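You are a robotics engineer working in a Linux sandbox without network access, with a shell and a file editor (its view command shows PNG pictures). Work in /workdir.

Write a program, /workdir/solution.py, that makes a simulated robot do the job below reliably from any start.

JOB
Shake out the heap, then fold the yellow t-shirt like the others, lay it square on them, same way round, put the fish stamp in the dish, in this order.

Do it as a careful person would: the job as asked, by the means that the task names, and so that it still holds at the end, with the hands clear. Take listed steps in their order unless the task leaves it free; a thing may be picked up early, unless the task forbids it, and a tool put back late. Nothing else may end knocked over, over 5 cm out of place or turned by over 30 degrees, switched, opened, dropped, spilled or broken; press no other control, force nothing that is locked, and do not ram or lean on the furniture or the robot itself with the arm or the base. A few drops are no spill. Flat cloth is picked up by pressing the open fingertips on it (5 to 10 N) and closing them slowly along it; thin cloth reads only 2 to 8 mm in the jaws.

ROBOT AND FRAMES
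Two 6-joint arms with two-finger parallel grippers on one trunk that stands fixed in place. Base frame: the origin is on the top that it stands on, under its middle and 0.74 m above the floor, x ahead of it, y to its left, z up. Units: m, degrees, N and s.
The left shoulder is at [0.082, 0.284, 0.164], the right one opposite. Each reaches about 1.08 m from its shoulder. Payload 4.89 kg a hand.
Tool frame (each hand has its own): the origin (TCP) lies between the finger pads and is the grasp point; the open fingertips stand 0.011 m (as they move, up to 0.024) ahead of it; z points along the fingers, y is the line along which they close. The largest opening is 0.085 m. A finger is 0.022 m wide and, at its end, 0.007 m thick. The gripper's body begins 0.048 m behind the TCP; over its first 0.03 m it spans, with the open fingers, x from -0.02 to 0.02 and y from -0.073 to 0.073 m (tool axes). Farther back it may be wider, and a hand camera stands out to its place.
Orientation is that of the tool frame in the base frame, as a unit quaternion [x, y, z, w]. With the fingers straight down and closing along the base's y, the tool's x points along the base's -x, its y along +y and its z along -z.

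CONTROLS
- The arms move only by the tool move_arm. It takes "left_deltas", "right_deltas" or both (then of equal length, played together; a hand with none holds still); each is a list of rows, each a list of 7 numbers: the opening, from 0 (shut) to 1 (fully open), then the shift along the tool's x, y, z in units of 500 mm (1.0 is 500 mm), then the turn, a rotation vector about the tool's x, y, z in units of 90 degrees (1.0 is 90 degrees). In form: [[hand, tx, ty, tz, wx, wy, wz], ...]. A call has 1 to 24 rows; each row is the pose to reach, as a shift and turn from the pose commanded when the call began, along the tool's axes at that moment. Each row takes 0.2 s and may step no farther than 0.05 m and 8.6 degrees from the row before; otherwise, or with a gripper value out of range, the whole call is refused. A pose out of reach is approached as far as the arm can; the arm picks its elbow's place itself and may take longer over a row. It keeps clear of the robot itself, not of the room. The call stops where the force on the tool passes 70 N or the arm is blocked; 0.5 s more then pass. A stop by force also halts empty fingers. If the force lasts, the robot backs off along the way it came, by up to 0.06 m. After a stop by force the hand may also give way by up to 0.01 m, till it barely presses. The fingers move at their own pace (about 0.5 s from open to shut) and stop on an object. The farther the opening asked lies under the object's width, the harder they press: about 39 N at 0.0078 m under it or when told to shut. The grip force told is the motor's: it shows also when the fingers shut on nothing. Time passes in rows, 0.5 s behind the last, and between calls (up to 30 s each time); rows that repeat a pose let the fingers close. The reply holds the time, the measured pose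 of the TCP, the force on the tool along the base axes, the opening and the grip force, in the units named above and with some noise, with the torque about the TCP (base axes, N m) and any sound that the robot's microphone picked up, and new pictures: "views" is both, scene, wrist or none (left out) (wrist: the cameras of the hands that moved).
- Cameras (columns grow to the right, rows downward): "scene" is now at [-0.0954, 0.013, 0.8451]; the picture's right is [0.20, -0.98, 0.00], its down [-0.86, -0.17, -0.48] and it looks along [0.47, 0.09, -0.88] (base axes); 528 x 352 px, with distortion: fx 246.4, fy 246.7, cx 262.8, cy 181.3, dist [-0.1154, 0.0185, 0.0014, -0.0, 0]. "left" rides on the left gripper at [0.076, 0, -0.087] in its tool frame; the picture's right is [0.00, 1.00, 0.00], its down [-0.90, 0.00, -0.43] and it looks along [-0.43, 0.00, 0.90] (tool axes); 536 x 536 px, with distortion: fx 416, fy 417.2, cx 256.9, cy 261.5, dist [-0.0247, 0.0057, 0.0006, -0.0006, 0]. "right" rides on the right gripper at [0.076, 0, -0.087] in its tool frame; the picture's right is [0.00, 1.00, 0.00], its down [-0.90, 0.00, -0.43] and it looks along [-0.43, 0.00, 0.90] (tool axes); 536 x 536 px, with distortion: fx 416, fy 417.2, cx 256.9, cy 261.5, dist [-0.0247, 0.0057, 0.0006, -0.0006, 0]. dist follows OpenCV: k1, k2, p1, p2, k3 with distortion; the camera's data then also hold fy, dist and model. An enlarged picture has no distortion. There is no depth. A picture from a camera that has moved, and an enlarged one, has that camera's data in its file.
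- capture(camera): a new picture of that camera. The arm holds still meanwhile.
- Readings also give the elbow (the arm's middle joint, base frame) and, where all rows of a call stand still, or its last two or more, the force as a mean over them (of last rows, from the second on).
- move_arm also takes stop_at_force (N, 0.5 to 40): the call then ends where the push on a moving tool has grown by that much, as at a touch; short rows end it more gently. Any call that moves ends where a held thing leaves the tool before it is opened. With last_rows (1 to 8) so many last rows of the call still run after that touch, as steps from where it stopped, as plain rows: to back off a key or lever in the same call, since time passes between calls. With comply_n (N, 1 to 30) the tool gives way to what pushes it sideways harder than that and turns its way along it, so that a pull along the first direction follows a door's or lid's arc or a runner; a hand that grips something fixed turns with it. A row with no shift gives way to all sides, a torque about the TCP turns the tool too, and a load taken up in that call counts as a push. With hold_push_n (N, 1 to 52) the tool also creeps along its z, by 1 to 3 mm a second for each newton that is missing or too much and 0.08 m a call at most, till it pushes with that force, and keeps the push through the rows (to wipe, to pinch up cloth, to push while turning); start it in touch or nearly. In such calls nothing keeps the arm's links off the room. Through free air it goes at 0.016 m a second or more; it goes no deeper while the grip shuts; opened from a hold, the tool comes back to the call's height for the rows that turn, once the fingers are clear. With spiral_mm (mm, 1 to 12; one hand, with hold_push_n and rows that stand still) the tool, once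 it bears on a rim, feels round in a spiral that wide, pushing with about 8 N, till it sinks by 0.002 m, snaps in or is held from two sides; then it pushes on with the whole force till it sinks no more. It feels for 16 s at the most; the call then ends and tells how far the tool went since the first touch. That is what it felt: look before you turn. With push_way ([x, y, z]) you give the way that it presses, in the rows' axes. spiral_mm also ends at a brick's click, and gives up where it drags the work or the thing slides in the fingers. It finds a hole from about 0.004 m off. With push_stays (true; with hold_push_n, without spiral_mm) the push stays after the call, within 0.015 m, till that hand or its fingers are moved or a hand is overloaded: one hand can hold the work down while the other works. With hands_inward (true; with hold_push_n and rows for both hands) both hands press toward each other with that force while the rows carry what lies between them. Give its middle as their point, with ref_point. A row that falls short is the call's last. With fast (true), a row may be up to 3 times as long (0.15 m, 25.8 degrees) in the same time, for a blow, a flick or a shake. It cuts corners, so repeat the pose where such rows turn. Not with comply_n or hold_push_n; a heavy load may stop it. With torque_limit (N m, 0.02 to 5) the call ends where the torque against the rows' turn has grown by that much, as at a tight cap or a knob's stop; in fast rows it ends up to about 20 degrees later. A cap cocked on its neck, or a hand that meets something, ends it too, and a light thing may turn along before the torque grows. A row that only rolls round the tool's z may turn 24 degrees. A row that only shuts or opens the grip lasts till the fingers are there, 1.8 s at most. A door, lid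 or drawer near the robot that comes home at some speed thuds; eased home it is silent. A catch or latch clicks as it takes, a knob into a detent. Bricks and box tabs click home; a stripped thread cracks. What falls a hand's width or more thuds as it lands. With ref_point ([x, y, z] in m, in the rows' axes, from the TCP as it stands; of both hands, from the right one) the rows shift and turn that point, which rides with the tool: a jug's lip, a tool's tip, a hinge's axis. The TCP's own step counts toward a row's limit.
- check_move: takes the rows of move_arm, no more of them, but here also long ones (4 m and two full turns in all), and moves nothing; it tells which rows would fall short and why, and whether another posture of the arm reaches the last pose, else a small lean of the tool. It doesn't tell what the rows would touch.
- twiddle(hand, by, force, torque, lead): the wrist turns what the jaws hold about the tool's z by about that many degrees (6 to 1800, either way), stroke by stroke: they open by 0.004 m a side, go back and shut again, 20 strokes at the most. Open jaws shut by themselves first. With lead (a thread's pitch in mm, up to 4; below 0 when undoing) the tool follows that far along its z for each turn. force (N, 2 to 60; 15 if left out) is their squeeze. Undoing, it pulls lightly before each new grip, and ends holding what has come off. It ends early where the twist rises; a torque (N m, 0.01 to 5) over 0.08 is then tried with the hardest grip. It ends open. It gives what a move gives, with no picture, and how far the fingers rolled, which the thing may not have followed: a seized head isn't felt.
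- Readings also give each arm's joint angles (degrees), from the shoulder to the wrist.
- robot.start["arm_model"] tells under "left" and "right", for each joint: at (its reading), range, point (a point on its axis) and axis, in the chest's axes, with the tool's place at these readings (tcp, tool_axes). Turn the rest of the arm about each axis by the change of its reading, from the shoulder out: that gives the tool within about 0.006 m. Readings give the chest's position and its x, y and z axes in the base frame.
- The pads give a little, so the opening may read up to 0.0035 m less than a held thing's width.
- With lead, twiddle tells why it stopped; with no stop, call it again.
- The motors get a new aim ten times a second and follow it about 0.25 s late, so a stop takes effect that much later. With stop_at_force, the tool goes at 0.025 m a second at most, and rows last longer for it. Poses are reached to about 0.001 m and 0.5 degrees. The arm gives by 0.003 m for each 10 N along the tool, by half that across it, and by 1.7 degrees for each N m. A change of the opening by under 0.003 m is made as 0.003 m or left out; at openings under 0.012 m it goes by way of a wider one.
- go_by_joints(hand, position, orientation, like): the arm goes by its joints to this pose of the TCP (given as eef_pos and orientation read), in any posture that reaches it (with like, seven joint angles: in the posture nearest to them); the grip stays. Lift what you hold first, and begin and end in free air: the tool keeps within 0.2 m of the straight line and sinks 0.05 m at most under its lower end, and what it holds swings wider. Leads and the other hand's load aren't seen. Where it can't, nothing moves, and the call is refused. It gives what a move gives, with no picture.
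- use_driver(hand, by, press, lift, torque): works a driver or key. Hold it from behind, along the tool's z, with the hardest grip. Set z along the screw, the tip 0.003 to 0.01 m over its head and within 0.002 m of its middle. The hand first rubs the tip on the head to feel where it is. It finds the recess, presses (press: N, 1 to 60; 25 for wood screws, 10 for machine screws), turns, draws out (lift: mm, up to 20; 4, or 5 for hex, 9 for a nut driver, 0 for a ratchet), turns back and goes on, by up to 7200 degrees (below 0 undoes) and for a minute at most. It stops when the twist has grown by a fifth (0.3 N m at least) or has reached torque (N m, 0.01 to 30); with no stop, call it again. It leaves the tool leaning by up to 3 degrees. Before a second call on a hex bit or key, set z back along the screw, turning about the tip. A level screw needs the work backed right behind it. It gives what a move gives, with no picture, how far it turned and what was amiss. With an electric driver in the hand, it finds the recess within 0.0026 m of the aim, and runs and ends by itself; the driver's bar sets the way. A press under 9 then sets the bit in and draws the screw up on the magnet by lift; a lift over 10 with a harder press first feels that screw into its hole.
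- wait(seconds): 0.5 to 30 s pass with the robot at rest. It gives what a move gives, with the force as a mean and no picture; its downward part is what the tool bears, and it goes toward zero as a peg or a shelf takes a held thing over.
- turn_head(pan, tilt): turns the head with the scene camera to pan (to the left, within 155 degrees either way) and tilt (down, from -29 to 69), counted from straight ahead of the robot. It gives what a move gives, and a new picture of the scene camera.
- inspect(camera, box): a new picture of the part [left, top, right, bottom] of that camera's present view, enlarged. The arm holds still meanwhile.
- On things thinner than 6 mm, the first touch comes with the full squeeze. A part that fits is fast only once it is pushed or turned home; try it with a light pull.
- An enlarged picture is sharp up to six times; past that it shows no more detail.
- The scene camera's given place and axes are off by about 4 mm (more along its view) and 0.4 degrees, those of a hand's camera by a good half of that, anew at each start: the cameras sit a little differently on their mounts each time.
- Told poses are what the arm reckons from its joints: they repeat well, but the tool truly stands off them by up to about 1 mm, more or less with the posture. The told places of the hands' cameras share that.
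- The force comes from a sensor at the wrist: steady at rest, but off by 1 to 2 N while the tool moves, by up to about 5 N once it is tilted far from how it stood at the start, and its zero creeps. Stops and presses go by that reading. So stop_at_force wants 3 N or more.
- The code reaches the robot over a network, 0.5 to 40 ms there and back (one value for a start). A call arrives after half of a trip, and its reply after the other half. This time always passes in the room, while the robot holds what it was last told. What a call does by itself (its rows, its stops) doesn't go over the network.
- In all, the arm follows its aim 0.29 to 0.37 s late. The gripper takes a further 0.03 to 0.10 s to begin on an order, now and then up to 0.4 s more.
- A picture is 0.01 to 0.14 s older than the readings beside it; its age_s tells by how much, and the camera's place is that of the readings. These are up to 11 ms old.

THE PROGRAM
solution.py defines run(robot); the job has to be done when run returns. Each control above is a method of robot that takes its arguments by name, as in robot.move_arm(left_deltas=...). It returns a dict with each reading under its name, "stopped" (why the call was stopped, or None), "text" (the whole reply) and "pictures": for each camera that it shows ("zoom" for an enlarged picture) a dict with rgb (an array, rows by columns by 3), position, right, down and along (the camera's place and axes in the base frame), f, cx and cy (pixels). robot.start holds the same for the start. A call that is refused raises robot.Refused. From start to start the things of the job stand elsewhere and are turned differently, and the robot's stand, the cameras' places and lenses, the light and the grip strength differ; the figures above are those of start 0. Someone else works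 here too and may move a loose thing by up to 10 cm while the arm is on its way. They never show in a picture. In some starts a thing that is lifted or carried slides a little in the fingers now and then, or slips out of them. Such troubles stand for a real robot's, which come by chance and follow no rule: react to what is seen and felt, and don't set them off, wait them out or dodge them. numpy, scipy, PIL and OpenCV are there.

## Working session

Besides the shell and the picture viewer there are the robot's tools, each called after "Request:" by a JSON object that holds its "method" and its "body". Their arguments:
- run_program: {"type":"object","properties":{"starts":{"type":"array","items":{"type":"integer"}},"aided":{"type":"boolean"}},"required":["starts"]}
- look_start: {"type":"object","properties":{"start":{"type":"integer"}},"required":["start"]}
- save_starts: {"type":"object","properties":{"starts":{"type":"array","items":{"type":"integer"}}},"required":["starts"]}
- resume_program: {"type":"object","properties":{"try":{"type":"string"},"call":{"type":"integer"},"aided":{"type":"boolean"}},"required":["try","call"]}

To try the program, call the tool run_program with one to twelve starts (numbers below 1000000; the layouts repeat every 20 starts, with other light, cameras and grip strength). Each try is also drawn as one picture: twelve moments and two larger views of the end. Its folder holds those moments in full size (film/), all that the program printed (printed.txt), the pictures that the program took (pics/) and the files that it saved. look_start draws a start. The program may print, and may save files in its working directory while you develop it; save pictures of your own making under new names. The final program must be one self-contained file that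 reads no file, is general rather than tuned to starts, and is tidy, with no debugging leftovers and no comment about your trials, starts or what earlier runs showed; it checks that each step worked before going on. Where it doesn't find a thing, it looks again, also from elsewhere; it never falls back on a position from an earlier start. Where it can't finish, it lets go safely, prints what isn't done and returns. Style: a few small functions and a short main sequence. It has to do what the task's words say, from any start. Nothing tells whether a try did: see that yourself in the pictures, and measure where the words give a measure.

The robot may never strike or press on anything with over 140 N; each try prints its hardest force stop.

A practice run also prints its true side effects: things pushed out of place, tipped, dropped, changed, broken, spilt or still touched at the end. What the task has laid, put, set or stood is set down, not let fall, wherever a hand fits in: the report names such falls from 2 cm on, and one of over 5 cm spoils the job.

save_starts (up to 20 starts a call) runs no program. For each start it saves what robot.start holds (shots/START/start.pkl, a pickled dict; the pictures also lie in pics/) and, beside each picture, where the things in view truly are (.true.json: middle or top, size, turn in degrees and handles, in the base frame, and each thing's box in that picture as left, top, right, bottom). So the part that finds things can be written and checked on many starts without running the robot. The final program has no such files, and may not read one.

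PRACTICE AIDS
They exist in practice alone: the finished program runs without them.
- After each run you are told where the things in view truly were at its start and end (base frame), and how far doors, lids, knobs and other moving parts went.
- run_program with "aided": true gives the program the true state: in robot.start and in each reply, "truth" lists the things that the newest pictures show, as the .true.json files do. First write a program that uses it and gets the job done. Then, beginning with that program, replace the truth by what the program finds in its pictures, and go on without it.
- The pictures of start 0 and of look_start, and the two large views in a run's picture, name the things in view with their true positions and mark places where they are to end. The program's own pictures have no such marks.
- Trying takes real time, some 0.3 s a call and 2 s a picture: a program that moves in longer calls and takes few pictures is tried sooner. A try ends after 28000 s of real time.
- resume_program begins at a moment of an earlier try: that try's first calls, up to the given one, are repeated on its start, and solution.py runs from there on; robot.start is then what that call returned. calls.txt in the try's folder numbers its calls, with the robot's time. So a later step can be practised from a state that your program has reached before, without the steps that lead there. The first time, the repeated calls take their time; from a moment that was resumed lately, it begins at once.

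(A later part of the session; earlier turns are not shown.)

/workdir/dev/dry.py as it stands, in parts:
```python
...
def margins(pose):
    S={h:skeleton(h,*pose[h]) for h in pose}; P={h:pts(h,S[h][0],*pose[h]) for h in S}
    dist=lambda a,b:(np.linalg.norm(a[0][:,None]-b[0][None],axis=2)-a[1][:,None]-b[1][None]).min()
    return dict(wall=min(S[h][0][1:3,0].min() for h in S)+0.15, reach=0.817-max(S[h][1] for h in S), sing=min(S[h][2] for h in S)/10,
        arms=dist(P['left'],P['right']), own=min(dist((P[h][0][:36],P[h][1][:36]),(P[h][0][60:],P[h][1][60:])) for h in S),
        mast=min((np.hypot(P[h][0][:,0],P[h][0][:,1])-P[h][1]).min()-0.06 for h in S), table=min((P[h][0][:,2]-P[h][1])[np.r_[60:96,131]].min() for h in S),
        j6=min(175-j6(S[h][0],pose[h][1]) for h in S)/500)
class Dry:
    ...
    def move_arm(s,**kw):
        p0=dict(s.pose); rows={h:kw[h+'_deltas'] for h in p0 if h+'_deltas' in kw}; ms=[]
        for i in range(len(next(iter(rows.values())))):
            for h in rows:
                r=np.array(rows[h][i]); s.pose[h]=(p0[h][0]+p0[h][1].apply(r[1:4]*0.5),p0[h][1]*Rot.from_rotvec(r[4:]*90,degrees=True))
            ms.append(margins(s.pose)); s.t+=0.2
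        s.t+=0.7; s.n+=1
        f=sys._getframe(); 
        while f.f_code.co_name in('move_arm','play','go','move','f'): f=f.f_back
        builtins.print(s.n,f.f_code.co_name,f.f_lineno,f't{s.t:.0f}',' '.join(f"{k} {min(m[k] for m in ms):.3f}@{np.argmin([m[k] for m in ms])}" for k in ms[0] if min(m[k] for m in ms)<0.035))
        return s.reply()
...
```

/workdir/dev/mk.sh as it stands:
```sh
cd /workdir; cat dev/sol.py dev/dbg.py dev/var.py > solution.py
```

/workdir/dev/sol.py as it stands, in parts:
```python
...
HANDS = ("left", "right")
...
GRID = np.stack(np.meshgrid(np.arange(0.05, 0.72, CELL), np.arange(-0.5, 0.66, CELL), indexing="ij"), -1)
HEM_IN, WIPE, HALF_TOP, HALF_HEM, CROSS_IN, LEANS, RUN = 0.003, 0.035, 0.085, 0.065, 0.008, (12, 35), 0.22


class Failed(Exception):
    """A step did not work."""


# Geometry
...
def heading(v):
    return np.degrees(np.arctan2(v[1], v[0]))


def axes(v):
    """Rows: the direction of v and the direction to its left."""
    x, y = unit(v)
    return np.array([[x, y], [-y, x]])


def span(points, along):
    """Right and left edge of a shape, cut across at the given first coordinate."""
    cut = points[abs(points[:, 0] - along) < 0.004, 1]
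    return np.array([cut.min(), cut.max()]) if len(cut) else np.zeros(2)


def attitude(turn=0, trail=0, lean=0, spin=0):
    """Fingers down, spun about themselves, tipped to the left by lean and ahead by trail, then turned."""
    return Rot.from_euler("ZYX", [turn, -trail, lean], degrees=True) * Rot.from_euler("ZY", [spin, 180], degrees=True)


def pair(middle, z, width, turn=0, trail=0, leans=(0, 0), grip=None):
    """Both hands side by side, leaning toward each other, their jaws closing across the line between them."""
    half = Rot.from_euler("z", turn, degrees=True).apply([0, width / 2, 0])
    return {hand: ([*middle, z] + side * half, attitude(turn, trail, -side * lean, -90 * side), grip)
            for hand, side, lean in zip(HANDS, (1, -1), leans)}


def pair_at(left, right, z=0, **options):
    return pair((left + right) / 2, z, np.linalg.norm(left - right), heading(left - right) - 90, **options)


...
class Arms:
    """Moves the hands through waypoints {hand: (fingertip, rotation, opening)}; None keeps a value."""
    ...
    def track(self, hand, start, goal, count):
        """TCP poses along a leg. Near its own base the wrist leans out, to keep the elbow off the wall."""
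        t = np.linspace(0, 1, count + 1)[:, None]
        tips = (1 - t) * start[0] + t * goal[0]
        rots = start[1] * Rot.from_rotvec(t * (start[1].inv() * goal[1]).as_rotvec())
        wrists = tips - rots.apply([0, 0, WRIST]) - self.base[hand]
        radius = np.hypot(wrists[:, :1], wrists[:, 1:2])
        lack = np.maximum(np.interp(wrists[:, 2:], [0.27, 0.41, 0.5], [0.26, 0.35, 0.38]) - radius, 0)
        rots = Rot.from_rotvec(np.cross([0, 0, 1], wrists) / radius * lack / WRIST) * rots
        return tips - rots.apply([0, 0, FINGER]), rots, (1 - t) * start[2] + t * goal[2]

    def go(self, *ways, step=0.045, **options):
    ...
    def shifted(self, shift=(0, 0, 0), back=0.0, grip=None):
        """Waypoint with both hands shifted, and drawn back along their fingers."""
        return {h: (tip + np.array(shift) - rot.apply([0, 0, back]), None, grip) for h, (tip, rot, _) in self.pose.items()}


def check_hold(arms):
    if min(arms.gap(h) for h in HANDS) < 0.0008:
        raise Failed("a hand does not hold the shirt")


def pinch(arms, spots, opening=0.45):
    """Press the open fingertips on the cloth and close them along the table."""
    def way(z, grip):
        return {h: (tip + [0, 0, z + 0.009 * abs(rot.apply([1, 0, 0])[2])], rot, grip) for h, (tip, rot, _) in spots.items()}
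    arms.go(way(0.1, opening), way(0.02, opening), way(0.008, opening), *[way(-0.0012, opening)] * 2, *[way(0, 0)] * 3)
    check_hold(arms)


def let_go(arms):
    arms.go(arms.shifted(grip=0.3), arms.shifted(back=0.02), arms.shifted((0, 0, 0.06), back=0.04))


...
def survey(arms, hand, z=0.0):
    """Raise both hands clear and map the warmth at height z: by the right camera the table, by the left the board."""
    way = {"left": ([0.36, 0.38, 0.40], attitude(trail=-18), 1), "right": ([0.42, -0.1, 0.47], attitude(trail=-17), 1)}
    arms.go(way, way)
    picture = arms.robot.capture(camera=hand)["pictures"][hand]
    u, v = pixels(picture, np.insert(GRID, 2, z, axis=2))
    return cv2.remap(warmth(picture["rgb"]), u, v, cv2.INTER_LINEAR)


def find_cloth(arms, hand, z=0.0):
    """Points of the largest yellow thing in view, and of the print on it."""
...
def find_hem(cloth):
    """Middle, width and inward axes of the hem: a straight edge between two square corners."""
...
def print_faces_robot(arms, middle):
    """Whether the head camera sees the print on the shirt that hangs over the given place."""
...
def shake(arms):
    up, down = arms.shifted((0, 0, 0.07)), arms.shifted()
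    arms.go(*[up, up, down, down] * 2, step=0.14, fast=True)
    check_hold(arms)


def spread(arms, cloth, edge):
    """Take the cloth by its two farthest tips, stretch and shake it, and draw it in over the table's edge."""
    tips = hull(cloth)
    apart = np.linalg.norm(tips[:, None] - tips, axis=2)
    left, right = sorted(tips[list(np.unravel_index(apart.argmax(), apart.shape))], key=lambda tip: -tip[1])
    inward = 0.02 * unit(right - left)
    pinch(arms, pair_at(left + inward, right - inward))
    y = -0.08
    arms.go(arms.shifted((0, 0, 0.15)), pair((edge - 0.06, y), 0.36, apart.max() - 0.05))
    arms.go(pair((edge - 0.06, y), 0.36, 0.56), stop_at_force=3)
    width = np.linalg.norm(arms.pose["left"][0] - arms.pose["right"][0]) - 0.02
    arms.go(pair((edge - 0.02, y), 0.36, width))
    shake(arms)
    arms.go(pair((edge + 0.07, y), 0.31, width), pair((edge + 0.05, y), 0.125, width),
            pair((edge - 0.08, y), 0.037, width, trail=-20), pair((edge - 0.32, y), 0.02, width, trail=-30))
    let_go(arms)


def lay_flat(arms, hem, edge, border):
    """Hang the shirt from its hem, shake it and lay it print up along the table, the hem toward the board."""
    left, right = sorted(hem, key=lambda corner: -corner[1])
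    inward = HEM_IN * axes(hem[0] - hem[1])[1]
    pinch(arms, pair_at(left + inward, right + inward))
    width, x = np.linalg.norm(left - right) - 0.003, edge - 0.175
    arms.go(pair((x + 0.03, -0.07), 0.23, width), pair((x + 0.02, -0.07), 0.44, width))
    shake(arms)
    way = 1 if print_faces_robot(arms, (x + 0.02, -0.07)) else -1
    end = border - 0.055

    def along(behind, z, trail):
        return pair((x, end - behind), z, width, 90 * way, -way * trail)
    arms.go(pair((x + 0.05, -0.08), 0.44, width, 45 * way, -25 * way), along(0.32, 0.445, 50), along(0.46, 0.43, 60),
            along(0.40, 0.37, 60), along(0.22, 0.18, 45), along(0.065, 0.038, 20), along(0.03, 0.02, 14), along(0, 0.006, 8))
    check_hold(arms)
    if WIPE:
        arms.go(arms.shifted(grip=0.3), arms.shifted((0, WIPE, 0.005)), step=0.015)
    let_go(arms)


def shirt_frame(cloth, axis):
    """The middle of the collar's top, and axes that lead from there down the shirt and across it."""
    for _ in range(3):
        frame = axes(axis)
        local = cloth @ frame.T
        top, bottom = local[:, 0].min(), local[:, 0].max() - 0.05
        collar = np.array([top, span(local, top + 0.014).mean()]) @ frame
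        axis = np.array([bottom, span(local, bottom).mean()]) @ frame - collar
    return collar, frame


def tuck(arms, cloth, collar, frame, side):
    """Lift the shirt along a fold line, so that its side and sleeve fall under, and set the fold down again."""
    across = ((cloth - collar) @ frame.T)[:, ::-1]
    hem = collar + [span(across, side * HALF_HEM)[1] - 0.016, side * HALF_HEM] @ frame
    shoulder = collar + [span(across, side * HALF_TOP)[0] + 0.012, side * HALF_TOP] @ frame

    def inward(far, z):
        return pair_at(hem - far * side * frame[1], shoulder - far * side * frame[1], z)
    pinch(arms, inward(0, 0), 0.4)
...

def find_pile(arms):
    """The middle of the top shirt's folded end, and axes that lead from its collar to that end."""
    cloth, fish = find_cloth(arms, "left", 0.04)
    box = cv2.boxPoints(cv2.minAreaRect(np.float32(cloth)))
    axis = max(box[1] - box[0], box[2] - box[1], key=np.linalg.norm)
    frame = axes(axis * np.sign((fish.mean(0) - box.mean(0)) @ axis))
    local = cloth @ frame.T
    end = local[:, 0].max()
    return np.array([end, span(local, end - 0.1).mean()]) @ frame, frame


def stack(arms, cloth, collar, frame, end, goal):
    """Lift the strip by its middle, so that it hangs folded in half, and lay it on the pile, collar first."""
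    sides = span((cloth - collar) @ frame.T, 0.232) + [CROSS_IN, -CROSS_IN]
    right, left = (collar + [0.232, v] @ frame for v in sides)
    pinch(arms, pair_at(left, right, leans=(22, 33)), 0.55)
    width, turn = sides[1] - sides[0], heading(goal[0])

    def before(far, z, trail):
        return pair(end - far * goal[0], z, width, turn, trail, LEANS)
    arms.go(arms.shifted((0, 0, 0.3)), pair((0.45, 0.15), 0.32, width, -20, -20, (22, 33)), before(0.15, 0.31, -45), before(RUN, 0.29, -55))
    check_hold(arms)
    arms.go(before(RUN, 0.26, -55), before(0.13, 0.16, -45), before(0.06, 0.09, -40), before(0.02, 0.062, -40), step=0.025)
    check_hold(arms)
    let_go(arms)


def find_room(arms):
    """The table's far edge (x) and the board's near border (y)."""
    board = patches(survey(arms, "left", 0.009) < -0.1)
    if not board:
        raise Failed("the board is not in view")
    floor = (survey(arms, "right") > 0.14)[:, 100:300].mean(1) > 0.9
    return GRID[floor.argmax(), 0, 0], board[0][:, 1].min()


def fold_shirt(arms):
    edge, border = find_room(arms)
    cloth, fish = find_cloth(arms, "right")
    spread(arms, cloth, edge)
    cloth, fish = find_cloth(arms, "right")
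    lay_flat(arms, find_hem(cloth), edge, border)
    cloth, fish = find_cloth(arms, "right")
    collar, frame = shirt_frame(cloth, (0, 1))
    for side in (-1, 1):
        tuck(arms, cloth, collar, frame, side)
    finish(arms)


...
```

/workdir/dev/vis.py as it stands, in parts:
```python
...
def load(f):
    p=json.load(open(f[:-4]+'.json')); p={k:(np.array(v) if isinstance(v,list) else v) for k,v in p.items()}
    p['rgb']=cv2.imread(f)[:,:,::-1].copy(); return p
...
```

```bash
cd /workdir && cp dev/sol.py dev/sol_tuck.py && python3 - <<'E'
s=open('dev/sol.py').read()
def rep(a,b,new):
    global s
    i=s.index(a); j=s.index(b,i) if b else len(s); s=s[:i]+new+s[j:]
rep('HEM_IN, WIPE','\n\n\nclass Failed','SIDE_IN, SIDE_OPEN, SIDE_TRAIL, SH_IN, SH_TO, CARRY_IN, CARRY_OPEN, CARRY_TRAIL, WIPE = 0.003, 0.35, 25, 0.005, 0.04, 0.012, 0.55, 6, 0.0')
rep('        rots = start[1] * Rot','        wrists =','''        middle = -40 if hand == "left" else 40
        ends = (Rot.concatenate([start[1], goal[1]]) * attitude(middle).inv()).as_euler("XYZ")
        rots = Rot.from_euler("XYZ", (1 - t) * ends[0] + t * ends[1]) * attitude(middle)
''')
rep('def spread','    tips = hull','''def spread(arms, cloth, edge, border):
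    """Take the cloth by its two farthest tips, stretch and shake it, and draw it in over the table's edge."""
''')
s=s.replace("    y = -0.08\n","    y = border - 0.26\n")
rep('def lay_flat','def find_pile','''def lay_flat(arms, hem, edge, border):
    """Hang the shirt from its hem, shake it and lay it print down along the table, the hem toward the board."""
    left, right = sorted(hem, key=lambda corner: -corner[1])
    pinch(arms, pair_at(left, right))
    width, x, end = np.linalg.norm(left - right) - 0.003, edge - 0.2, border - 0.05
    arms.go(pair((edge - 0.14, -0.08), 0.23, width), pair((edge - 0.15, -0.07), 0.45, width))
    shake(arms)
    way = -1 if print_faces_robot(arms, (edge - 0.15, -0.07)) else 1

    def along(behind, z, trail):
        return pair((x, end - behind), z, width, 90 * way, -way * trail, (-trail / 3, 0)[::way])
    arms.go(pair((edge - 0.13, -0.08), 0.45, width, 45 * way, -25 * way), along(0.32, 0.45, 50), along(0.46, 0.435, 60),
            along(0.40, 0.375, 60), along(0.22, 0.185, 45), along(0.065, 0.038, 25), along(0.03, 0.02, 14), along(0, 0.006, 8))
    check_hold(arms)
    let_go(arms)


def side_line(cloth, axis, side, length):
    """A point on one long edge, level with the hem, and axes that lead from there along the edge to the shoulder."""
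    frame = axes(axis)
    local = cloth @ frame.T
    hem = local[:, 0].min()
    depths = np.linspace(0.04, length, 12)
    slope, offset = np.polyfit(depths, [span(local, hem + d)[(side + 1) // 2] for d in depths], 1)
    return np.array([hem, offset]) @ frame, axes(np.array([1, slope]) @ frame)


def fold_over(arms, spots, goals, opening, z, trail, leans=(0, 0)):
    """Pinch two spots, left hand first, and carry them over in an arc to their goals."""
    pinch(arms, pair_at(*spots, leans=leans), opening)
    radii = np.linalg.norm(goals - spots, axis=1) / 2

    def way(done, rise):
        poses = pair_at(*(spots + done * (goals - spots)), z * done, trail=trail * done, leans=leans)
        return {h: (tip + [0, 0, rise * radius], rot, None) for (h, (tip, rot, _)), radius in zip(poses.items(), radii)}
    arms.go(way(0.18, 0.55), way(0.5, 0.85), way(0.82, 0.55), way(1, 0), step=0.03)
    check_hold(arms)
    let_go(arms)


def fold_side(arms, cloth, side, keep, length, edge):
    """Fold hem corner and sleeve over, so that the width `keep` is left from the opposite edge."""
    origin, frame = side_line(cloth, (0, -1), -side, length)
    frame[1] *= side
    local = (cloth[cloth[:, 0] < edge - 0.01] - origin) @ frame.T
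    outer = span(local, 0.04)[1]
    corner = [span(local[:, ::-1], outer - 0.015)[0] + 0.015, outer - SIDE_IN]
    top = local[local[:, 0] > 0.25]
    sleeve = top[np.argmax(top @ [0.4, 1])] - [0.004, SIDE_IN + 0.006]
    spots = np.array([corner, sleeve])
    goals = np.c_[spots[:, 0], 2 * (keep + 0.003 + SIDE_OPEN * 0.085) - spots[:, 1]]
    fold_over(arms, origin + spots @ frame, origin + goals @ frame, SIDE_OPEN, 0.01, side * SIDE_TRAIL)


def strip_frame(cloth, length):
    """The middle of the end nearest the board, axes that lead from there along the cloth, and the cloth in them."""
    (a, first), (b, second) = (side_line(cloth, (0, -1), side, length) for side in (1, -1))
    origin, frame = (a + b) / 2, axes(first[0] + second[0])
    return origin, frame, (cloth - origin) @ frame.T


def fold_in_half(arms, cloth):
    """Bring the shoulders down onto the hem."""
    origin, frame, local = strip_frame(cloth, 0.35)
    across = (span(local, 0.36) + [0.018, -0.018])[::-1]
    ends = np.array([span(local[:, ::-1], v) for v in across])
    hem = np.array([span(local[:, ::-1], v * 0.8)[0] for v in across])
    spots, goals = np.c_[ends[:, 1] - SH_IN, across], np.c_[hem + SH_TO, across - across.mean()]
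    fold_over(arms, origin + spots @ frame, origin + goals @ frame, 0.45, 0.015, 35, (15, 10))


''')
rep('def stack','def find_room','''def stack(arms, cloth, end, goal):
    """Lift the folded shirt by all layers of its shoulders and lay it on the pile, the folded end first."""
    origin, frame, local = strip_frame(cloth, 0.17)
    across = (span(local, 0.05) + [0.02, -0.02])[::-1]
    depth = np.mean([span(local[:, ::-1], v)[0] for v in across]) + CARRY_IN
    pinch(arms, pair_at(*(origin + [depth, v] @ frame for v in across), trail=CARRY_TRAIL, leans=(12, 16)), CARRY_OPEN)
    width, length = np.ptp(across), span(local[:, ::-1], 0)[1] - depth - CARRY_OPEN * 0.0425

    def before(far, z, trail):
        return pair(end - far * goal[0], z, width, heading(goal[0]), trail, (5, 22))
    arms.go(arms.shifted((*frame[0] * 0.12, 0.2)), pair((0.45, 0.12), 0.28, width, -45, 10, (10, 22)), before(-0.025, length + 0.1, 25))
    check_hold(arms)
    arms.go(before(-0.02, length + 0.065, 25), before(length / 2, length / 2 + 0.05, 0), before(length, 0.058, -30), step=0.025)
    check_hold(arms)
    if WIPE:
        arms.go(arms.shifted(grip=0.4), arms.shifted((*goal[0] * -WIPE, 0.015)), step=0.015)
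    let_go(arms)


''')
rep('def fold_shirt',None,'''def fold_shirt(arms, first=0):
    edge, border = find_room(arms)
    if first <= 0:
        spread(arms, find_cloth(arms, "right")[0], edge, border)
    if first <= 1:
        lay_flat(arms, find_hem(find_cloth(arms, "right")[0]), edge, border)
    if first <= 2:
        fold_side(arms, find_cloth(arms, "right")[0], 1, 0.161 + 0.093, 0.2, edge)
    if first <= 3:
        fold_side(arms, find_cloth(arms, "right", 0.005)[0], -1, 0.186, 0.35, edge)
    if first <= 4:
        fold_in_half(arms, find_cloth(arms, "right", 0.005)[0])
    if first <= 5:
        stack(arms, find_cloth(arms, "right", 0.015)[0], *find_pile(arms))
    find_pile(arms)


FIRST = 0


def run(robot):
    arms = Arms(robot)
    fold_shirt(arms, FIRST)
''')
s=s.replace('''    arms.go(way, way)
    picture''','''    if any(np.linalg.norm(arms.pose[h][0] - np.array(way[h][0])) > 0.001 for h in HANDS):
        arms.go(way, way)
    picture''').replace("arms.shifted(grip=0.3), arms.shifted(back","arms.shifted(grip=0.35), arms.shifted(back")
open('dev/sol.py','w').write(s)
d=open('dev/dry.py').read().replace("min()-0.06 for h in S","min()-0.035 for h in S").replace("ms.append(margins(s.pose));","ms.append(margins(s.pose)); s.rec.append((s.n+1,dict(s.pose)));").replace("s.n=0","s.n=0; s.rec=[]")
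open('dev/dry.py','w').write(d)
E
cat > dev/var.py <<'E'
def vary(v):
    P={}
    P["CARRY_IN"],P["CARRY_OPEN"],P["CARRY_TRAIL"]=[(0.012,0.55,6),(0.005,0.45,8),(0.018,0.7,5),(0.022,0.45,0)][v%4]
    P["WIPE"]=[0,0.025][v//4%2]
    P["SIDE_IN"],P["SIDE_OPEN"]=[(0.003,0.35),(0.006,0.28),(0.0,0.45)][v%3]
    return P
E
cat > dev/d7.py <<'E'
"""dry run with drawn shapes: d7.py start way [quiet]"""
import sys; sys.path.insert(0,'/workdir/dev')
from dry import *; import json,glob,traceback,cv2,sol
def shape(poly,c,ang):
    P=np.array(poly)@sol.axes([np.cos(np.radians(ang)),np.sin(np.radians(ang))])+c; m=np.zeros(sol.GRID.shape[:2],np.uint8)
    cv2.fillPoly(m,[np.int32(((P-sol.GRID[0,0])/sol.CELL)[:,::-1])],1); return sol.GRID[m>0]
SIDE=[(0,0.161),(0.245,0.161),(0.24,0.2),(0.32,0.231),(0.39,0.14),(0.43,0.053),(0.417,0)]; FOLD=[(0,0.093),(0.405,0.093),(0.43,0.053),(0.417,0)]
mir=lambda a,b:a+[(u,-v) for u,v in b[::-1]]
class D(Dry):
    def move_arm(s,**kw):
        for h in ('left','right'):
            if h+'_deltas' in kw:
                r=np.vstack([np.zeros(7),kw[h+'_deltas']]); m=3 if kw.get('fast') else 1; q=Rot.from_rotvec(r[:,4:]*90,degrees=True)
                assert np.linalg.norm(np.diff(r[:,1:4],axis=0),axis=1).max()*0.5<=0.05*m and np.degrees((q[:-1].inv()*q[1:]).magnitude()).max()<=8.6*m
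                if 'stop_at_force' in kw: kw[h+'_deltas']=[list(r[-1]*0.67)]
        return Dry.move_arm(s,**kw)
def dry(k,face):
    T=json.load(open(f'/workdir/shots/{k}/pics/000_scene.true.json'))['things']; b=[t for t in T if t['name']=='shirt board'][0]; a=np.radians(b['yaw']-90)
    F=sol.axes([np.cos(a),np.sin(a)]); border=min((b['centre'][:2]+np.array([u,-0.185])@F)[1] for u in(-.15,.15)); hem=np.array([0.37,border-0.03])
    S=[shape([(0.125,0),(0,0.09),(-0.125,0),(0,-0.09)],(0.43,-0.105),-60),shape(mir(SIDE[:2],SIDE[:2]),(0.52,border-0.26),180),shape(mir(SIDE,SIDE),hem,-90),shape(mir(FOLD,SIDE),hem+[0.01,0],-90),shape(mir(FOLD,FOLD),hem,-90),
       shape(mir([(0,0),(0,0.05),(0.02,0.093),(0.22,0.093)],[(0,0.05),(0.02,0.093),(0.22,0.093)]),hem,-90)]
    sol.find_room=lambda a:(0.57,border); sol.find_cloth=lambda *a:(S.pop(0),[]); sol.print_faces_robot=lambda *a:face
    sol.find_pile=lambda a:(b['centre'][:2]+np.array([0.116,0.068])@F,F)
    r=D(k,lambda:[]); sol.run(r); return r
if __name__=='__main__': dry(int(sys.argv[1]),int(sys.argv[2]))
E
for a in "19 0" "19 1" "8 0" "3 1"; do echo "== $a"; python3 dev/d7.py $a | grep -E "@|Err"; done
```

```text
== 19 0
11 lay_flat 261 t32 arms 0.028@17
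13 let_go 143 t36 wall 0.032@3
17 pinch 138 t49 wall -0.001@7
18 fold_over 285 t52 wall 0.004@1
20 pinch 138 t58 arms 0.026@13
21 fold_over 285 t63 wall 0.018@5 j6 -0.010@19
22 let_go 143 t64 j6 -0.010@0
23 pinch 138 t68 j6 -0.004@0
24 stack 342 t72 j6 0.032@0
== 19 1
11 lay_flat 261 t32 wall 0.031@6
12 lay_flat 261 t35 j6 0.027@11
13 let_go 143 t37 j6 0.026@3
17 pinch 138 t49 wall -0.001@7
18 fold_over 285 t52 wall 0.004@1
20 pinch 138 t59 arms 0.026@13
21 fold_over 285 t64 wall 0.018@5 j6 -0.010@19
22 let_go 143 t65 j6 -0.010@0
23 pinch 138 t68 j6 -0.004@0
24 stack 342 t73 j6 0.032@0
== 8 0
8 pinch 138 t21 wall 0.024@3
13 let_go 143 t36 wall 0.013@3
14 pinch 138 t41 wall 0.021@0
17 pinch 138 t49 wall 0.001@6
18 fold_over 285 t52 wall 0.005@2
20 pinch 138 t58 wall 0.027@13 own 0.031@17
21 fold_over 285 t63 wall 0.020@4 mast 0.032@19 j6 -0.009@17
22 let_go 143 t64 mast 0.030@1 j6 0.001@0
23 pinch 138 t68 j6 -0.006@0
24 stack 342 t72 j6 0.025@0
== 3 1
11 lay_flat 261 t32 wall 0.031@6
12 lay_flat 261 t35 j6 0.027@11
13 let_go 143 t37 j6 0.026@3
17 pinch 138 t49 wall -0.001@7
18 fold_over 285 t52 wall 0.004@2
20 pinch 138 t59 arms 0.028@13 own 0.035@17
21 fold_over 285 t64 wall 0.018@5 j6 -0.009@19
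22 let_go 143 t65 j6 -0.009@0
23 pinch 138 t68 j6 -0.005@0
24 stack 342 t73 j6 0.031@0
```

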